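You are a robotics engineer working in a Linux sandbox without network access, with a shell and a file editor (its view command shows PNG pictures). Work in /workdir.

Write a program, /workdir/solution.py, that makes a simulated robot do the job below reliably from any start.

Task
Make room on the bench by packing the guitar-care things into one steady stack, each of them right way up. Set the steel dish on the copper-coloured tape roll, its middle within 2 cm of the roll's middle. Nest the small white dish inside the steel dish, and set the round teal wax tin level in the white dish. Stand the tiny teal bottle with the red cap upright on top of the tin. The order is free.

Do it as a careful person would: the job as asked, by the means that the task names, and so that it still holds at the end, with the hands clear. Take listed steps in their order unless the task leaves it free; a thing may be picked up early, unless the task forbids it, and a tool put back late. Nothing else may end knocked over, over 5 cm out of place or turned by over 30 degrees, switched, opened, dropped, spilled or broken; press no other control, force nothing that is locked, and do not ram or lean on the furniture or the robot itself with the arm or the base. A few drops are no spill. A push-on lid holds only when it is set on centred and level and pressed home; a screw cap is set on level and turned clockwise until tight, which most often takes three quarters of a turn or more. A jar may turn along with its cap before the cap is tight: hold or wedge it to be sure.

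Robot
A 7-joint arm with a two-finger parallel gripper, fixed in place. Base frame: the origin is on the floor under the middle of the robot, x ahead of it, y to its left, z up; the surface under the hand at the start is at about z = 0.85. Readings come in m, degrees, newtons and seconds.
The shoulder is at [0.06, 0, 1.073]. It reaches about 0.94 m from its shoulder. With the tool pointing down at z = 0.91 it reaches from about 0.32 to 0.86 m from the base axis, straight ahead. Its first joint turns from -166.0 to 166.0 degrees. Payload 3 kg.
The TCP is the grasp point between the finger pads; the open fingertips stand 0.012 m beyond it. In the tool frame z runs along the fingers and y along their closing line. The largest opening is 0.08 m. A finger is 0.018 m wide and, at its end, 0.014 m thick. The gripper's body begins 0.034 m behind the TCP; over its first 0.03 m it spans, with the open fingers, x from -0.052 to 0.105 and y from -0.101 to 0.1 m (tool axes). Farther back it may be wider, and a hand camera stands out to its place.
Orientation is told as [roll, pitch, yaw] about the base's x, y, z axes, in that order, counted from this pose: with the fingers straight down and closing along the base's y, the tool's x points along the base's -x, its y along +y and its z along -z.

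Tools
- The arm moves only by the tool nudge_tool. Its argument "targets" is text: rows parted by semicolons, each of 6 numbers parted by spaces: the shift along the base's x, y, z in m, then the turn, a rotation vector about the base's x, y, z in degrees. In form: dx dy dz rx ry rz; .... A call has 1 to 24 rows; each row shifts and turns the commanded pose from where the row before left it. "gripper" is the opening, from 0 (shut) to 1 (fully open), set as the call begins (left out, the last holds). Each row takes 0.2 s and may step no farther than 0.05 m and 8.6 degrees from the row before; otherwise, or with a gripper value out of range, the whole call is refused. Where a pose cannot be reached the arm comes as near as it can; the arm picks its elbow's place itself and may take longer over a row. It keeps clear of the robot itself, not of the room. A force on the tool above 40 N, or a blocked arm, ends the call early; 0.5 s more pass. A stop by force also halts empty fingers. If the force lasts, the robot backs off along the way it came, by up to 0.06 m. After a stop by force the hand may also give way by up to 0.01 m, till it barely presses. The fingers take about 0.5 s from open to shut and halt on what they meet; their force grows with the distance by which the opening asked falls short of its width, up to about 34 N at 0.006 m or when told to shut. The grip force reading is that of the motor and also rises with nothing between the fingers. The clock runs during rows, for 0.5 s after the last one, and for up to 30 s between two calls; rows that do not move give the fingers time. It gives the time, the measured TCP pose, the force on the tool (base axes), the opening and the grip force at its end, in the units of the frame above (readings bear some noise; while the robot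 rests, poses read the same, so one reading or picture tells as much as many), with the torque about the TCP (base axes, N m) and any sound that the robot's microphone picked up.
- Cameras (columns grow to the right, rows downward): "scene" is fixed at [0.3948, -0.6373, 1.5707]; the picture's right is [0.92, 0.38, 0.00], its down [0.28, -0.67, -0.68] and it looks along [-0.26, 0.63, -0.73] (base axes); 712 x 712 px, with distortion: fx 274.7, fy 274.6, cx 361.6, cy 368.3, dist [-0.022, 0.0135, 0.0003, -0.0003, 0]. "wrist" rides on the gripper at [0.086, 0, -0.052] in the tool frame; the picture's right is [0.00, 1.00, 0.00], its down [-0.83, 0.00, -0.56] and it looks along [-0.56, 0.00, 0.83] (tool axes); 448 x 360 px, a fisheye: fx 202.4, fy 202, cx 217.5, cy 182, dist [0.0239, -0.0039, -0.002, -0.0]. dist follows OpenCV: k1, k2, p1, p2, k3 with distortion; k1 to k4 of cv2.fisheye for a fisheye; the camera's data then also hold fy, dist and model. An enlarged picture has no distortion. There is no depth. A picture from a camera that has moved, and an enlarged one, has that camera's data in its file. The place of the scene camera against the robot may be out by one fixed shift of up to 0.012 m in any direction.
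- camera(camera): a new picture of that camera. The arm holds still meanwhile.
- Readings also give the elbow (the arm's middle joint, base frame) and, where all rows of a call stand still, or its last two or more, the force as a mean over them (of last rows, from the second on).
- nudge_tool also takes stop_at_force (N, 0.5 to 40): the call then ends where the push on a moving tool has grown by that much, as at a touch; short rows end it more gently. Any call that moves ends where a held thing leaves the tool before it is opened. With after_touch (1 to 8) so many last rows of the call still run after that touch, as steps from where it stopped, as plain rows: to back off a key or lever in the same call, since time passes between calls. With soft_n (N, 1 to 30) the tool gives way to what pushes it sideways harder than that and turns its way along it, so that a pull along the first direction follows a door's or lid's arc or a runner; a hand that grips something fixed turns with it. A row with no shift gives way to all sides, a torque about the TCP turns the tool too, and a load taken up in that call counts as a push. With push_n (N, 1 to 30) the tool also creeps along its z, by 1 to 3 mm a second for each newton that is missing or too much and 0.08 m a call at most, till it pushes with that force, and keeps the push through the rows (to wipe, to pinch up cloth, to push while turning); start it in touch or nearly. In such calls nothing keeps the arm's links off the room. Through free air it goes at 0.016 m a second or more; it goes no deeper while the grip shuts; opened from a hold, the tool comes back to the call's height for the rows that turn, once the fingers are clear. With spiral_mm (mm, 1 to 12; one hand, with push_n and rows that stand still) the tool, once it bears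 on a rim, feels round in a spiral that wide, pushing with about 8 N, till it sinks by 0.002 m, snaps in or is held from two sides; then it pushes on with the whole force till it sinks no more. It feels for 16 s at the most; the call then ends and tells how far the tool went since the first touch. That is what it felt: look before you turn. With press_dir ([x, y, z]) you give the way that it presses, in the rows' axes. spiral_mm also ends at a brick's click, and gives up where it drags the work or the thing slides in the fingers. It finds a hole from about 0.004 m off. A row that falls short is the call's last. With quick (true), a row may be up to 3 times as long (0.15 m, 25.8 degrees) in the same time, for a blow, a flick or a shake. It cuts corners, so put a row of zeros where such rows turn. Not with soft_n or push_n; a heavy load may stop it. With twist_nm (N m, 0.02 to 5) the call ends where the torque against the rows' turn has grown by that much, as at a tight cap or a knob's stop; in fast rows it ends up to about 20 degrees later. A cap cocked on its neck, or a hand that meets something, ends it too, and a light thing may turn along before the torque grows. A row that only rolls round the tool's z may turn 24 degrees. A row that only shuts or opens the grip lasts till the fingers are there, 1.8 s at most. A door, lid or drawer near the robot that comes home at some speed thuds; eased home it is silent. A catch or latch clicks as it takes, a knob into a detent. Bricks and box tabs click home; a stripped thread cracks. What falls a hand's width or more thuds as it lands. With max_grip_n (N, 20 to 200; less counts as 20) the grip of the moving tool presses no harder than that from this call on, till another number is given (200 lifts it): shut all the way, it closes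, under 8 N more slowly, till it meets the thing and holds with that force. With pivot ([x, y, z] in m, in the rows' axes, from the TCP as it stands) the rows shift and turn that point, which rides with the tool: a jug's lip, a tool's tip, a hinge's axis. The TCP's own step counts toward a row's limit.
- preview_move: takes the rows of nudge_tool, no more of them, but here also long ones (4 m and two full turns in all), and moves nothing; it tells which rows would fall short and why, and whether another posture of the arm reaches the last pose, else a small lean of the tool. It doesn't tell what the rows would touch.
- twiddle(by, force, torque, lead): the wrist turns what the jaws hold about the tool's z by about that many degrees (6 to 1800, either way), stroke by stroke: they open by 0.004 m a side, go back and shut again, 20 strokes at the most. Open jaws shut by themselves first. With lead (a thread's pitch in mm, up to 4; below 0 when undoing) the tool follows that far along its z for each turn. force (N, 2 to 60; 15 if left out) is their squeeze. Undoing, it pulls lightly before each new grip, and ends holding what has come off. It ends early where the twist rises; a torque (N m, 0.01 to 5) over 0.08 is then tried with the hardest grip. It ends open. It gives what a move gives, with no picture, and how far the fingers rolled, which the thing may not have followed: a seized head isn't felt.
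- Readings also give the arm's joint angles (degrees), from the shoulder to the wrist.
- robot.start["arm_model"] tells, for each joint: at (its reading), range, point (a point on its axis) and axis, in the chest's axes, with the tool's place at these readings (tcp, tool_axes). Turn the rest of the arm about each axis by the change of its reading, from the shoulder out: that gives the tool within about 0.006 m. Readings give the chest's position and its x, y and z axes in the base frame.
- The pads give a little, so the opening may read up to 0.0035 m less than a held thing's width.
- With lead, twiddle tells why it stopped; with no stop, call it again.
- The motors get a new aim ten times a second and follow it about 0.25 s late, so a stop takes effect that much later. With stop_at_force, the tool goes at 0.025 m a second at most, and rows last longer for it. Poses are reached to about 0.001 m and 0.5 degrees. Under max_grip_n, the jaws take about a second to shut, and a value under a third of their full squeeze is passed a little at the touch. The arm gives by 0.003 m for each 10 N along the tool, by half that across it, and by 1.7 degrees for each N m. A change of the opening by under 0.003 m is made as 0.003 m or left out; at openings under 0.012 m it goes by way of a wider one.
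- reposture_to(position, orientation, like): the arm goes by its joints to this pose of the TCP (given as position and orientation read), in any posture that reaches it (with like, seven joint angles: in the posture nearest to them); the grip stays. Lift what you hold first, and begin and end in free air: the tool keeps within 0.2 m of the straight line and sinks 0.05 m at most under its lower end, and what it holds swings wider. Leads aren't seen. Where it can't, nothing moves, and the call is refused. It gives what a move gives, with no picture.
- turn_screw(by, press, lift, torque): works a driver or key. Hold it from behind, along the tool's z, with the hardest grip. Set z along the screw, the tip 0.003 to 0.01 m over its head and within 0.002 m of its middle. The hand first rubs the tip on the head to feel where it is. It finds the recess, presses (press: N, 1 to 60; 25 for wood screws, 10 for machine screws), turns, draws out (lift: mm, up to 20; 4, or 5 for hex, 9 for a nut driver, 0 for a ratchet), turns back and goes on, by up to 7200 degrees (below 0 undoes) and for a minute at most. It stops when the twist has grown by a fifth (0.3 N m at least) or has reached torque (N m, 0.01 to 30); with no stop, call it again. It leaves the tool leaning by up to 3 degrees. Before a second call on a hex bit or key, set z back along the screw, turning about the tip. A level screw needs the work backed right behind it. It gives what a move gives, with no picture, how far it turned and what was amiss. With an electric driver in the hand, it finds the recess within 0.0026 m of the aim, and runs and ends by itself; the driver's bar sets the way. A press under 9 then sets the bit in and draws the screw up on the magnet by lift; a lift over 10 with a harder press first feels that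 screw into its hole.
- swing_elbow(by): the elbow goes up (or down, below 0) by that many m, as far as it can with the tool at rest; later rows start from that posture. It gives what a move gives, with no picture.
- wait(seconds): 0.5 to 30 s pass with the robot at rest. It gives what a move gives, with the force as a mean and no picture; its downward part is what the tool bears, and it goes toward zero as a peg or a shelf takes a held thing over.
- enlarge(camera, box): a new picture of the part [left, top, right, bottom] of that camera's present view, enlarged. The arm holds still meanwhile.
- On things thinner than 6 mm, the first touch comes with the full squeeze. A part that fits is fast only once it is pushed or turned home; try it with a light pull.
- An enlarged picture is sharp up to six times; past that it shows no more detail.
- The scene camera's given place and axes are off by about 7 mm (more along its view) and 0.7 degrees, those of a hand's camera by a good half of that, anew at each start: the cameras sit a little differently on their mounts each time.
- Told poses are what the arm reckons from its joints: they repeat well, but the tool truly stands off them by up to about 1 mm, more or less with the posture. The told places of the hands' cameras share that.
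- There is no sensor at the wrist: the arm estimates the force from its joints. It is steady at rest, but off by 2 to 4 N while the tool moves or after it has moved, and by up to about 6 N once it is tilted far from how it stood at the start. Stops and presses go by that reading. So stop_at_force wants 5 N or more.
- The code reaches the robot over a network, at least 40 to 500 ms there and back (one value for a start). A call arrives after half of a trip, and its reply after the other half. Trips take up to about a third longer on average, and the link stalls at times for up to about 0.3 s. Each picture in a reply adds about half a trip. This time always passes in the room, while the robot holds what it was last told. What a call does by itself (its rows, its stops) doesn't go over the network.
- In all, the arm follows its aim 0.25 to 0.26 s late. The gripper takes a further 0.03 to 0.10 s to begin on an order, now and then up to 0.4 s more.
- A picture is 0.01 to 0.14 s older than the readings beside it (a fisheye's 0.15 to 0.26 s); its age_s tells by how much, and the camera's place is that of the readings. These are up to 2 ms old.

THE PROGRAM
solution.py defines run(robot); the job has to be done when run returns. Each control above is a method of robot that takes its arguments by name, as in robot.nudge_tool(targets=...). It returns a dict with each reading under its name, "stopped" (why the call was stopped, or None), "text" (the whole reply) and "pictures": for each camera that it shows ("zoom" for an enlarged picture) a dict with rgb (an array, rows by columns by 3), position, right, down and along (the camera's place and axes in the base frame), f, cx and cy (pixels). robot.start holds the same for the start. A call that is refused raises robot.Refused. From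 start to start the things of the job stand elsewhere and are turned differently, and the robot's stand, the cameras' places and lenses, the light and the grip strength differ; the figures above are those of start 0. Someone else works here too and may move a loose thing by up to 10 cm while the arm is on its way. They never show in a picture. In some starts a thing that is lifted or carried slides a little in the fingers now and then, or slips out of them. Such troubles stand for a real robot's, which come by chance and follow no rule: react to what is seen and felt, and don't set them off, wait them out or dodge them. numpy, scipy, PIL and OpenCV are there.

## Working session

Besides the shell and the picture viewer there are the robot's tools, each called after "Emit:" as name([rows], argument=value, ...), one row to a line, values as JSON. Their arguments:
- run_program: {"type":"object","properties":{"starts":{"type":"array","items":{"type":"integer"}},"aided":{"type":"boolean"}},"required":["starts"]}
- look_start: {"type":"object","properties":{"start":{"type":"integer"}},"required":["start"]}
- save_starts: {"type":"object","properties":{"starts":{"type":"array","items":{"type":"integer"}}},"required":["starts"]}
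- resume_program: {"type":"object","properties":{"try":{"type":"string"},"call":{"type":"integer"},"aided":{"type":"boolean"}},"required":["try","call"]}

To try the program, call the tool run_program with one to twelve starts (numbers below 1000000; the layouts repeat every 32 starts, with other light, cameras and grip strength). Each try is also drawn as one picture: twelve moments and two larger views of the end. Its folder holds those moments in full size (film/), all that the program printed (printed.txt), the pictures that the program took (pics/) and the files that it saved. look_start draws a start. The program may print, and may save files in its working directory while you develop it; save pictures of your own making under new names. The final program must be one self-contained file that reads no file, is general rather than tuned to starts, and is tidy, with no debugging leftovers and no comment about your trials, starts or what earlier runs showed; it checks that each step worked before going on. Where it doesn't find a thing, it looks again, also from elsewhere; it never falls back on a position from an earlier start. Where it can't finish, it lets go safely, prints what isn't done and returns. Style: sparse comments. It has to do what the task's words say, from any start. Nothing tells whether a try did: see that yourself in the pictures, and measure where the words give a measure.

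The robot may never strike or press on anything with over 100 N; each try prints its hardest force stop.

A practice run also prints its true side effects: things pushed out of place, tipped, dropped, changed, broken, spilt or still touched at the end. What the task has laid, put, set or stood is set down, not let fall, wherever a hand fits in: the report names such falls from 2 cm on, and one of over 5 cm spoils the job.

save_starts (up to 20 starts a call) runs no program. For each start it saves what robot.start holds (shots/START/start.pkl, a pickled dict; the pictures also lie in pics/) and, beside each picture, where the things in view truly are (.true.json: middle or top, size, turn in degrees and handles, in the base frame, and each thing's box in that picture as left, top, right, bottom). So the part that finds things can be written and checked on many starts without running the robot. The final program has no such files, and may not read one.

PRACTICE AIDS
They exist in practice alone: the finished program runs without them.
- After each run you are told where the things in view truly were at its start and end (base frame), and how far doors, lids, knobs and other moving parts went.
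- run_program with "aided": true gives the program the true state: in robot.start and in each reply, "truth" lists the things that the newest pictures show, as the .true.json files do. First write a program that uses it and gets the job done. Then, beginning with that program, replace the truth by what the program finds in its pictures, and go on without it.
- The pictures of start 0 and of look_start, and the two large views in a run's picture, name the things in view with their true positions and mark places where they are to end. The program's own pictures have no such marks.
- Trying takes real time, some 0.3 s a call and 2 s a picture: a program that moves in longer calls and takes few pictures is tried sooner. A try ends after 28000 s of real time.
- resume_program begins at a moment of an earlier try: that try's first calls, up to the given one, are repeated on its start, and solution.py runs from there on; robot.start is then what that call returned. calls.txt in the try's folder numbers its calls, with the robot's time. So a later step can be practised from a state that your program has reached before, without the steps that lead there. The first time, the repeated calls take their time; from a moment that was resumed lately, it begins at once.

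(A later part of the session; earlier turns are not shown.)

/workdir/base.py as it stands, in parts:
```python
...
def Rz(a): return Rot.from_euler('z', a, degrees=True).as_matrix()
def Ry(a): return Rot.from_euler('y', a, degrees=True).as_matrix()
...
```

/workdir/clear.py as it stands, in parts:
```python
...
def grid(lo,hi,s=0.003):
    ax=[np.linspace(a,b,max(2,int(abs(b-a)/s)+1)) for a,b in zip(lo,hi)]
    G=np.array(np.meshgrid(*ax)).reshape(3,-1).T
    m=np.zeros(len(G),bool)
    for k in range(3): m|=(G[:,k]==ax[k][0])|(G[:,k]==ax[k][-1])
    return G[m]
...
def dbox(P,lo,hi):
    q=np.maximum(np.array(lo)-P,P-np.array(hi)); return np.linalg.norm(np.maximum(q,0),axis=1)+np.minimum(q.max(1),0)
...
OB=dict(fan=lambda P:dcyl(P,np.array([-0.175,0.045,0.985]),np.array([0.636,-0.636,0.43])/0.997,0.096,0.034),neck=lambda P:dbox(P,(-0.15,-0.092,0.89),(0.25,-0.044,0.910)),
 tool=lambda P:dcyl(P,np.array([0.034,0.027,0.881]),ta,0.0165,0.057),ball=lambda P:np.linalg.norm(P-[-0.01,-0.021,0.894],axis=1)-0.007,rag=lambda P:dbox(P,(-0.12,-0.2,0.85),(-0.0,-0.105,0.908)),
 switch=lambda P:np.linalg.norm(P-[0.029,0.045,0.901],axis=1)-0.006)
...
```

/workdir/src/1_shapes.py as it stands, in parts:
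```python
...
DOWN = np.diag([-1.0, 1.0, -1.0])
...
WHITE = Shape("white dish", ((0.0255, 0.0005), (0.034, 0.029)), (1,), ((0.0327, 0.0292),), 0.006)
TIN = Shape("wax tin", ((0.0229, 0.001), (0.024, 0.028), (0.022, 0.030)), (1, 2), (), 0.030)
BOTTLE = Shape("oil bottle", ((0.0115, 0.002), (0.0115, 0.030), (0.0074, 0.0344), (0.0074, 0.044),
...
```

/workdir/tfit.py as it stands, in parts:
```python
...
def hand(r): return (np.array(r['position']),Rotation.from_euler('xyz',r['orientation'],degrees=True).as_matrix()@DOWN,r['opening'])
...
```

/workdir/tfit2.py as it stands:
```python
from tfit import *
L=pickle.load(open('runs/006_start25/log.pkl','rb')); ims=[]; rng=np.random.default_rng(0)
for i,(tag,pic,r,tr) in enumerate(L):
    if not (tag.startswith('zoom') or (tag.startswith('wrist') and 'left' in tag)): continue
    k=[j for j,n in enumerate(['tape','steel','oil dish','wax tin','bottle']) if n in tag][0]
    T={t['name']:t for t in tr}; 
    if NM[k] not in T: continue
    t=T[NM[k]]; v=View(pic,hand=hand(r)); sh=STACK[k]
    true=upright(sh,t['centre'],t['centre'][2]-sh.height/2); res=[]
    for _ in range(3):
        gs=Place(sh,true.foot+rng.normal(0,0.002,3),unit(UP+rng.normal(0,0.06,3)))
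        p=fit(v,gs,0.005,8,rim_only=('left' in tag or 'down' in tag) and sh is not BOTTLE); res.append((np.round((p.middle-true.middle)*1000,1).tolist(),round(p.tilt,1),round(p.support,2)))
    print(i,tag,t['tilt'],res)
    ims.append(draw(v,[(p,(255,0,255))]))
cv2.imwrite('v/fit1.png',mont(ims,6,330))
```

View /workdir/v/fit1.png

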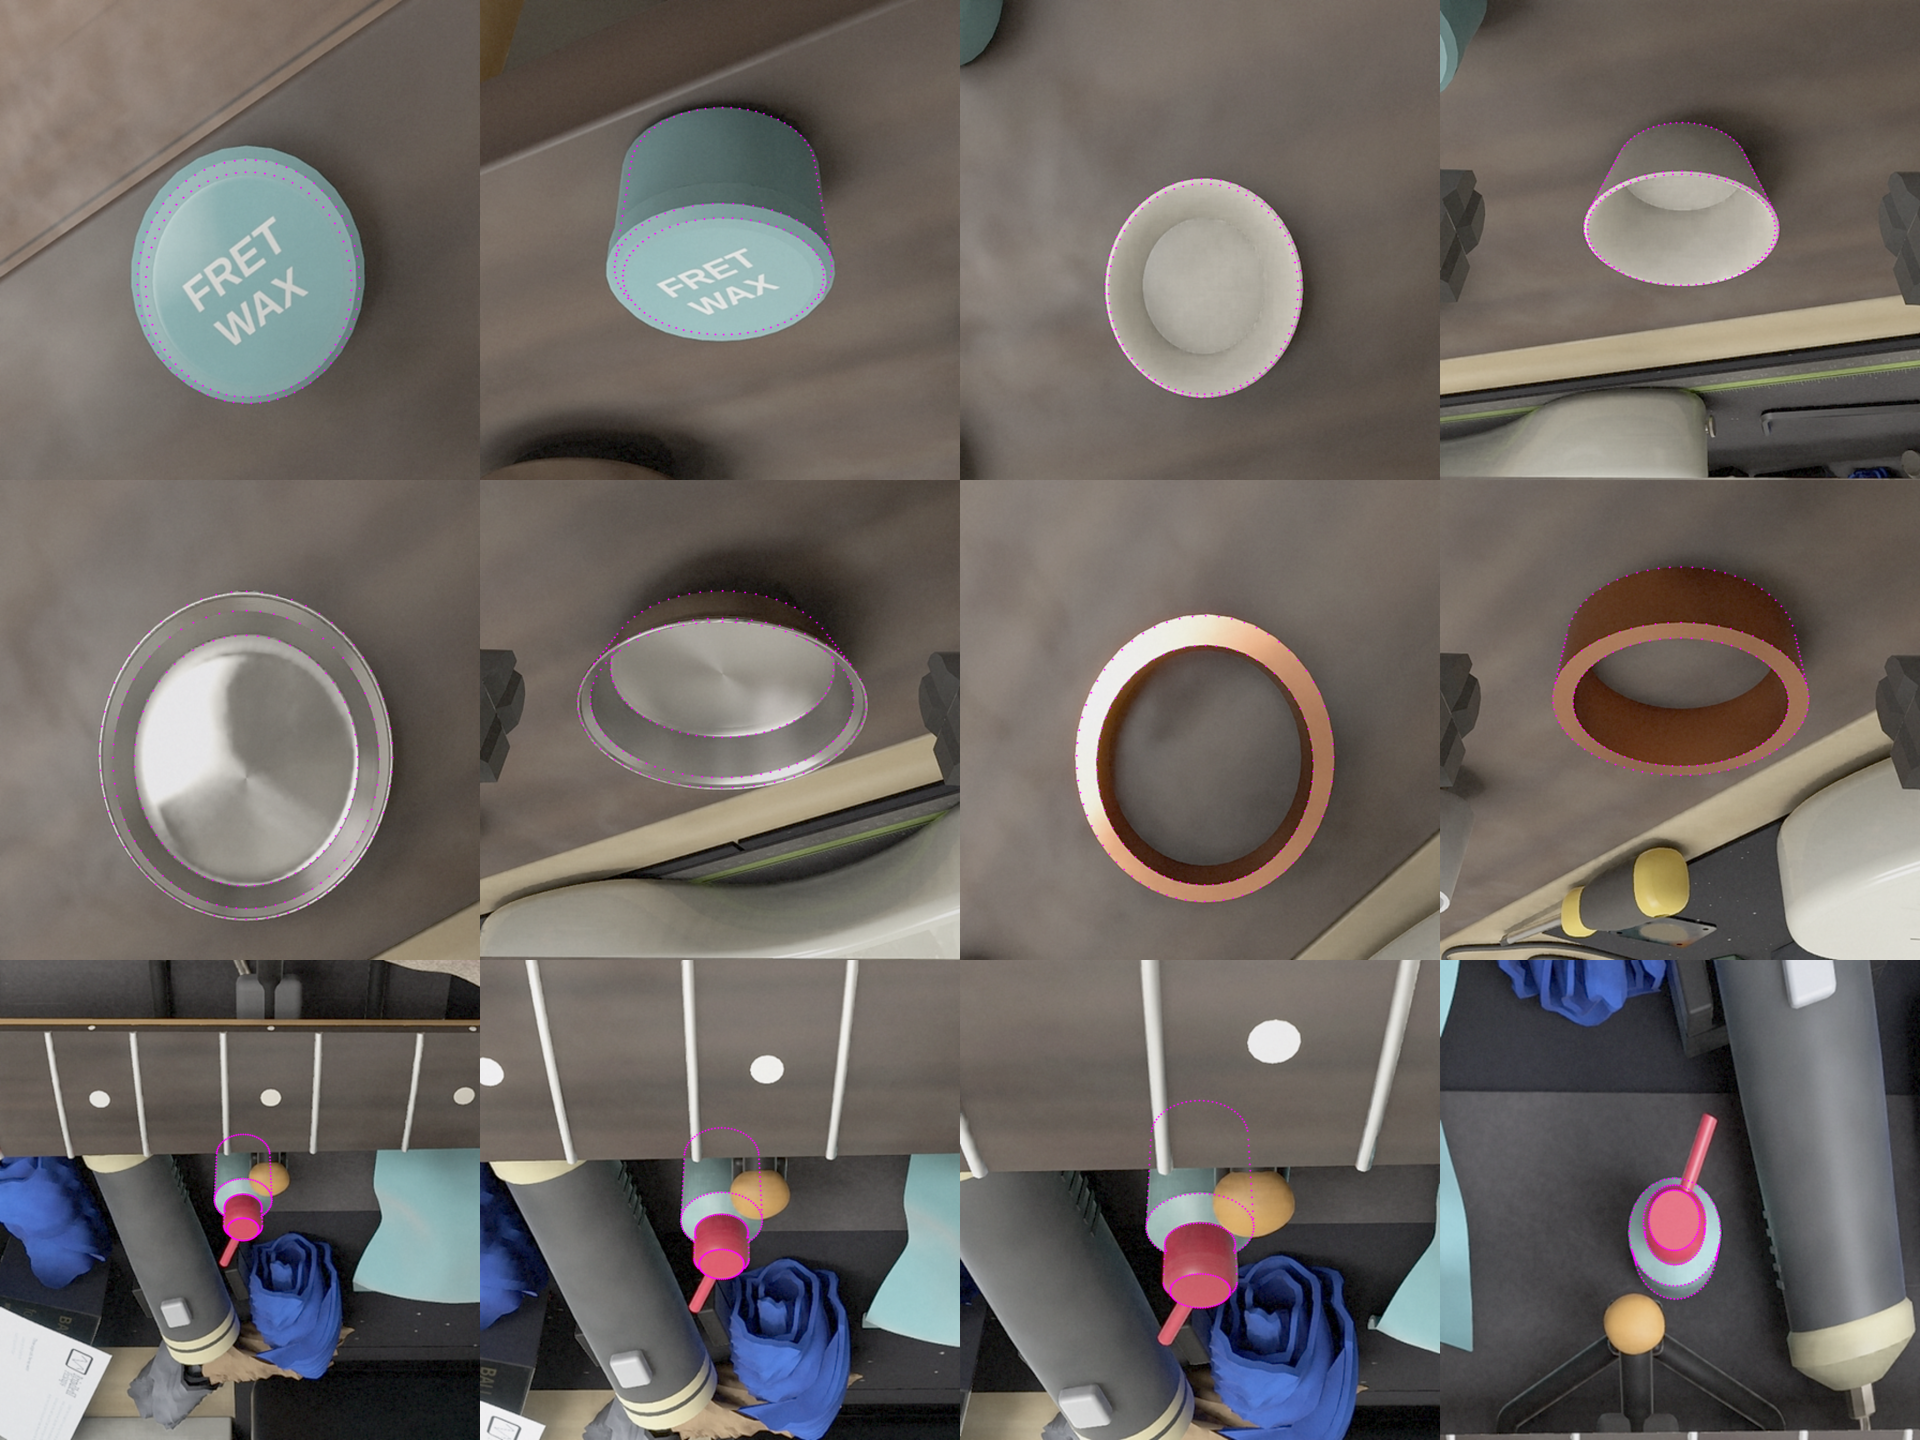

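```bash
cd /workdir; sed -i 's/((0.0229, 0.001), (0.024, 0.028), (0.022, 0.030))/((0.0238, 0.001), (0.025, 0.028), (0.023, 0.030))/' src/1_shapes.py; python3 tfit.py | head -2; python3 tfit2.py | grep -E "tin|dish at|steel at"; cat > tclr.py <<'E'
from clear import *
OB['amp']=lambda P:dbox(P,(-0.15,0.17,0.85),(0.3,0.4,1.1))
H=hand(0.028)
H['wrist']=grid((-0.045,-0.045,-0.26),(0.045,0.045,-0.11),0.01)
for t in (12,15,22):
  for az in (80,86,92):
    R=Rz(az)@Ry(-t)@Rz(180)@DOWN; p=np.array([0,0,0.897])-R[:,2]*0.006
    out={}
    for tag,path in (('in',[p-s*R[:,2] for s in np.linspace(0,0.25,12)]),('up',[p+[0,0,s] for s in np.linspace(0,0.1,8)]),('back',[p+[0,-s,0.09] for s in np.linspace(0,0.3,8)])):
        for o,f in OB.items():
            d=min(f(q+P@R.T).min() for q in path for P in H.values())
            if d<0.03: out[tag+' '+o]=round(d*1000)
    print(t,az,out)
E
python3 tclr.py
```

```text
004_start2 6 zoom wax tin 0.175 [([-0.8, 0.6], 0.94), ([-0.8, 0.6], 0.94), ([-0.8, 0.6], 0.94), ([-0.8, 0.6], 0.94)] | free [-0.8  0.6  0.8] 0.5 0.94 0.14
004_start2 8 zoom wax tin 0.195 [([2.3, 0.1], 0.57), ([2.3, 0.2], 0.56), ([2.3, 0.1], 0.56), ([2.3, 0.1], 0.57)] | free [ 0.4 -0.1  1.5] 0.1 0.86 0.14
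2 zoom steel at 0 [([-1.2, 0.4, -3.1], 0.2, 0.75), ([-1.3, 0.4, -3.1], 0.2, 0.74), ([-1.2, 0.4, -3.1], 0.2, 0.74)]
20 zoom small oil dish at 0 [([-1.9, -2.5, -1.4], 0.1, 0.78), ([-1.9, -2.5, -1.4], 0.1, 0.78), ([-1.9, -2.6, -1.4], 0.1, 0.78)]
38 zoom wax tin at 0 [([-1.9, -0.5, -0.7], 0.1, 0.87), ([-1.9, -0.5, -0.7], 0.1, 0.87), ([-1.9, -0.5, -0.7], 0.1, 0.87)]
41 zoom wax tin shut 0 [([-2.6, 0.2, -0.9], 0.2, 0.87), ([-2.6, 0.2, -0.9], 0.2, 0.87), ([-2.6, 0.2, -0.9], 0.2, 0.87)]
44 zoom wax tin up 0 [([-2.2, -0.2, -1.2], 0.5, 0.8), ([-2.2, -0.2, -1.2], 0.5, 0.81), ([-2.2, -0.2, -1.2], 0.5, 0.8)]
47 zoom wax tin over 0 [([-1.9, 2.2, -1.4], 0.4, 0.82), ([-1.9, 2.2, -1.4], 0.4, 0.83), ([-1.9, 2.2, -1.4], 0.4, 0.84)]
50 zoom wax tin down 0 [([-1.6, 2.1, -0.4], 0.3, 0.82), ([-1.6, 2.1, -0.4], 0.3, 0.81), ([-1.6, 2.1, -0.4], 0.3, 0.82)]
51 wrist wax tin left 0 [([-4.1, 0.6, -0.7], 1.9, 0.72), ([-4.0, 0.6, -0.8], 1.9, 0.72), ([-4.0, 0.6, -0.8], 1.7, 0.69)]
53 zoom wax tin left 0 [([-1.3, 1.2, 6.6], 11.8, 0.52), ([-2.7, 2.0, -1.2], 0.3, 0.68), ([-2.7, 2.0, -1.2], 0.3, 0.69)]
68 zoom bottle over tin 0 [([-1.1, -2.4, -0.7], 0.6, 0.75), ([-1.1, -2.4, -0.7], 0.6, 0.75), ([-1.1, -2.4, -0.7], 0.6, 0.76)]
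12 80 {'in fan': 7, 'in neck': 17, 'in tool': 2, 'in ball': 9, 'up fan': 7, 'up neck': 17, 'up tool': 2, 'up ball': 9}
12 86 {'in fan': 13, 'in neck': 17, 'in tool': 2, 'in ball': 7, 'up fan': 13, 'up neck': 17, 'up tool': 2, 'up ball': 7}
12 92 {'in fan': 19, 'in neck': 17, 'in tool': 1, 'in ball': 5, 'in switch': 29, 'up fan': 19, 'up neck': 17, 'up tool': 1, 'up ball': 5, 'up switch': 29}
15 80 {'in fan': 9, 'in neck': 14, 'in tool': 2, 'in ball': 9, 'up fan': 9, 'up neck': 14, 'up tool': 2, 'up ball': 9}
15 86 {'in fan': 14, 'in neck': 14, 'in tool': 2, 'in ball': 7, 'up fan': 14, 'up neck': 14, 'up tool': 2, 'up ball': 7}
15 92 {'in fan': 20, 'in neck': 14, 'in tool': 2, 'in ball': 5, 'in switch': 29, 'up fan': 20, 'up neck': 14, 'up tool': 2, 'up ball': 5, 'up switch': 28}
22 80 {'in fan': 12, 'in neck': 6, 'in tool': 3, 'in ball': 8, 'up fan': 12, 'up neck': 6, 'up tool': 3, 'up ball': 8}
22 86 {'in fan': 18, 'in neck': 6, 'in tool': 3, 'in ball': 6, 'up fan': 18, 'up neck': 6, 'up tool': 3, 'up ball': 6}
22 92 {'in fan': 24, 'in neck': 6, 'in tool': 2, 'in ball': 5, 'in switch': 28, 'up fan': 24, 'up neck': 6, 'up tool': 2, 'up ball': 5, 'up switch': 28}
```

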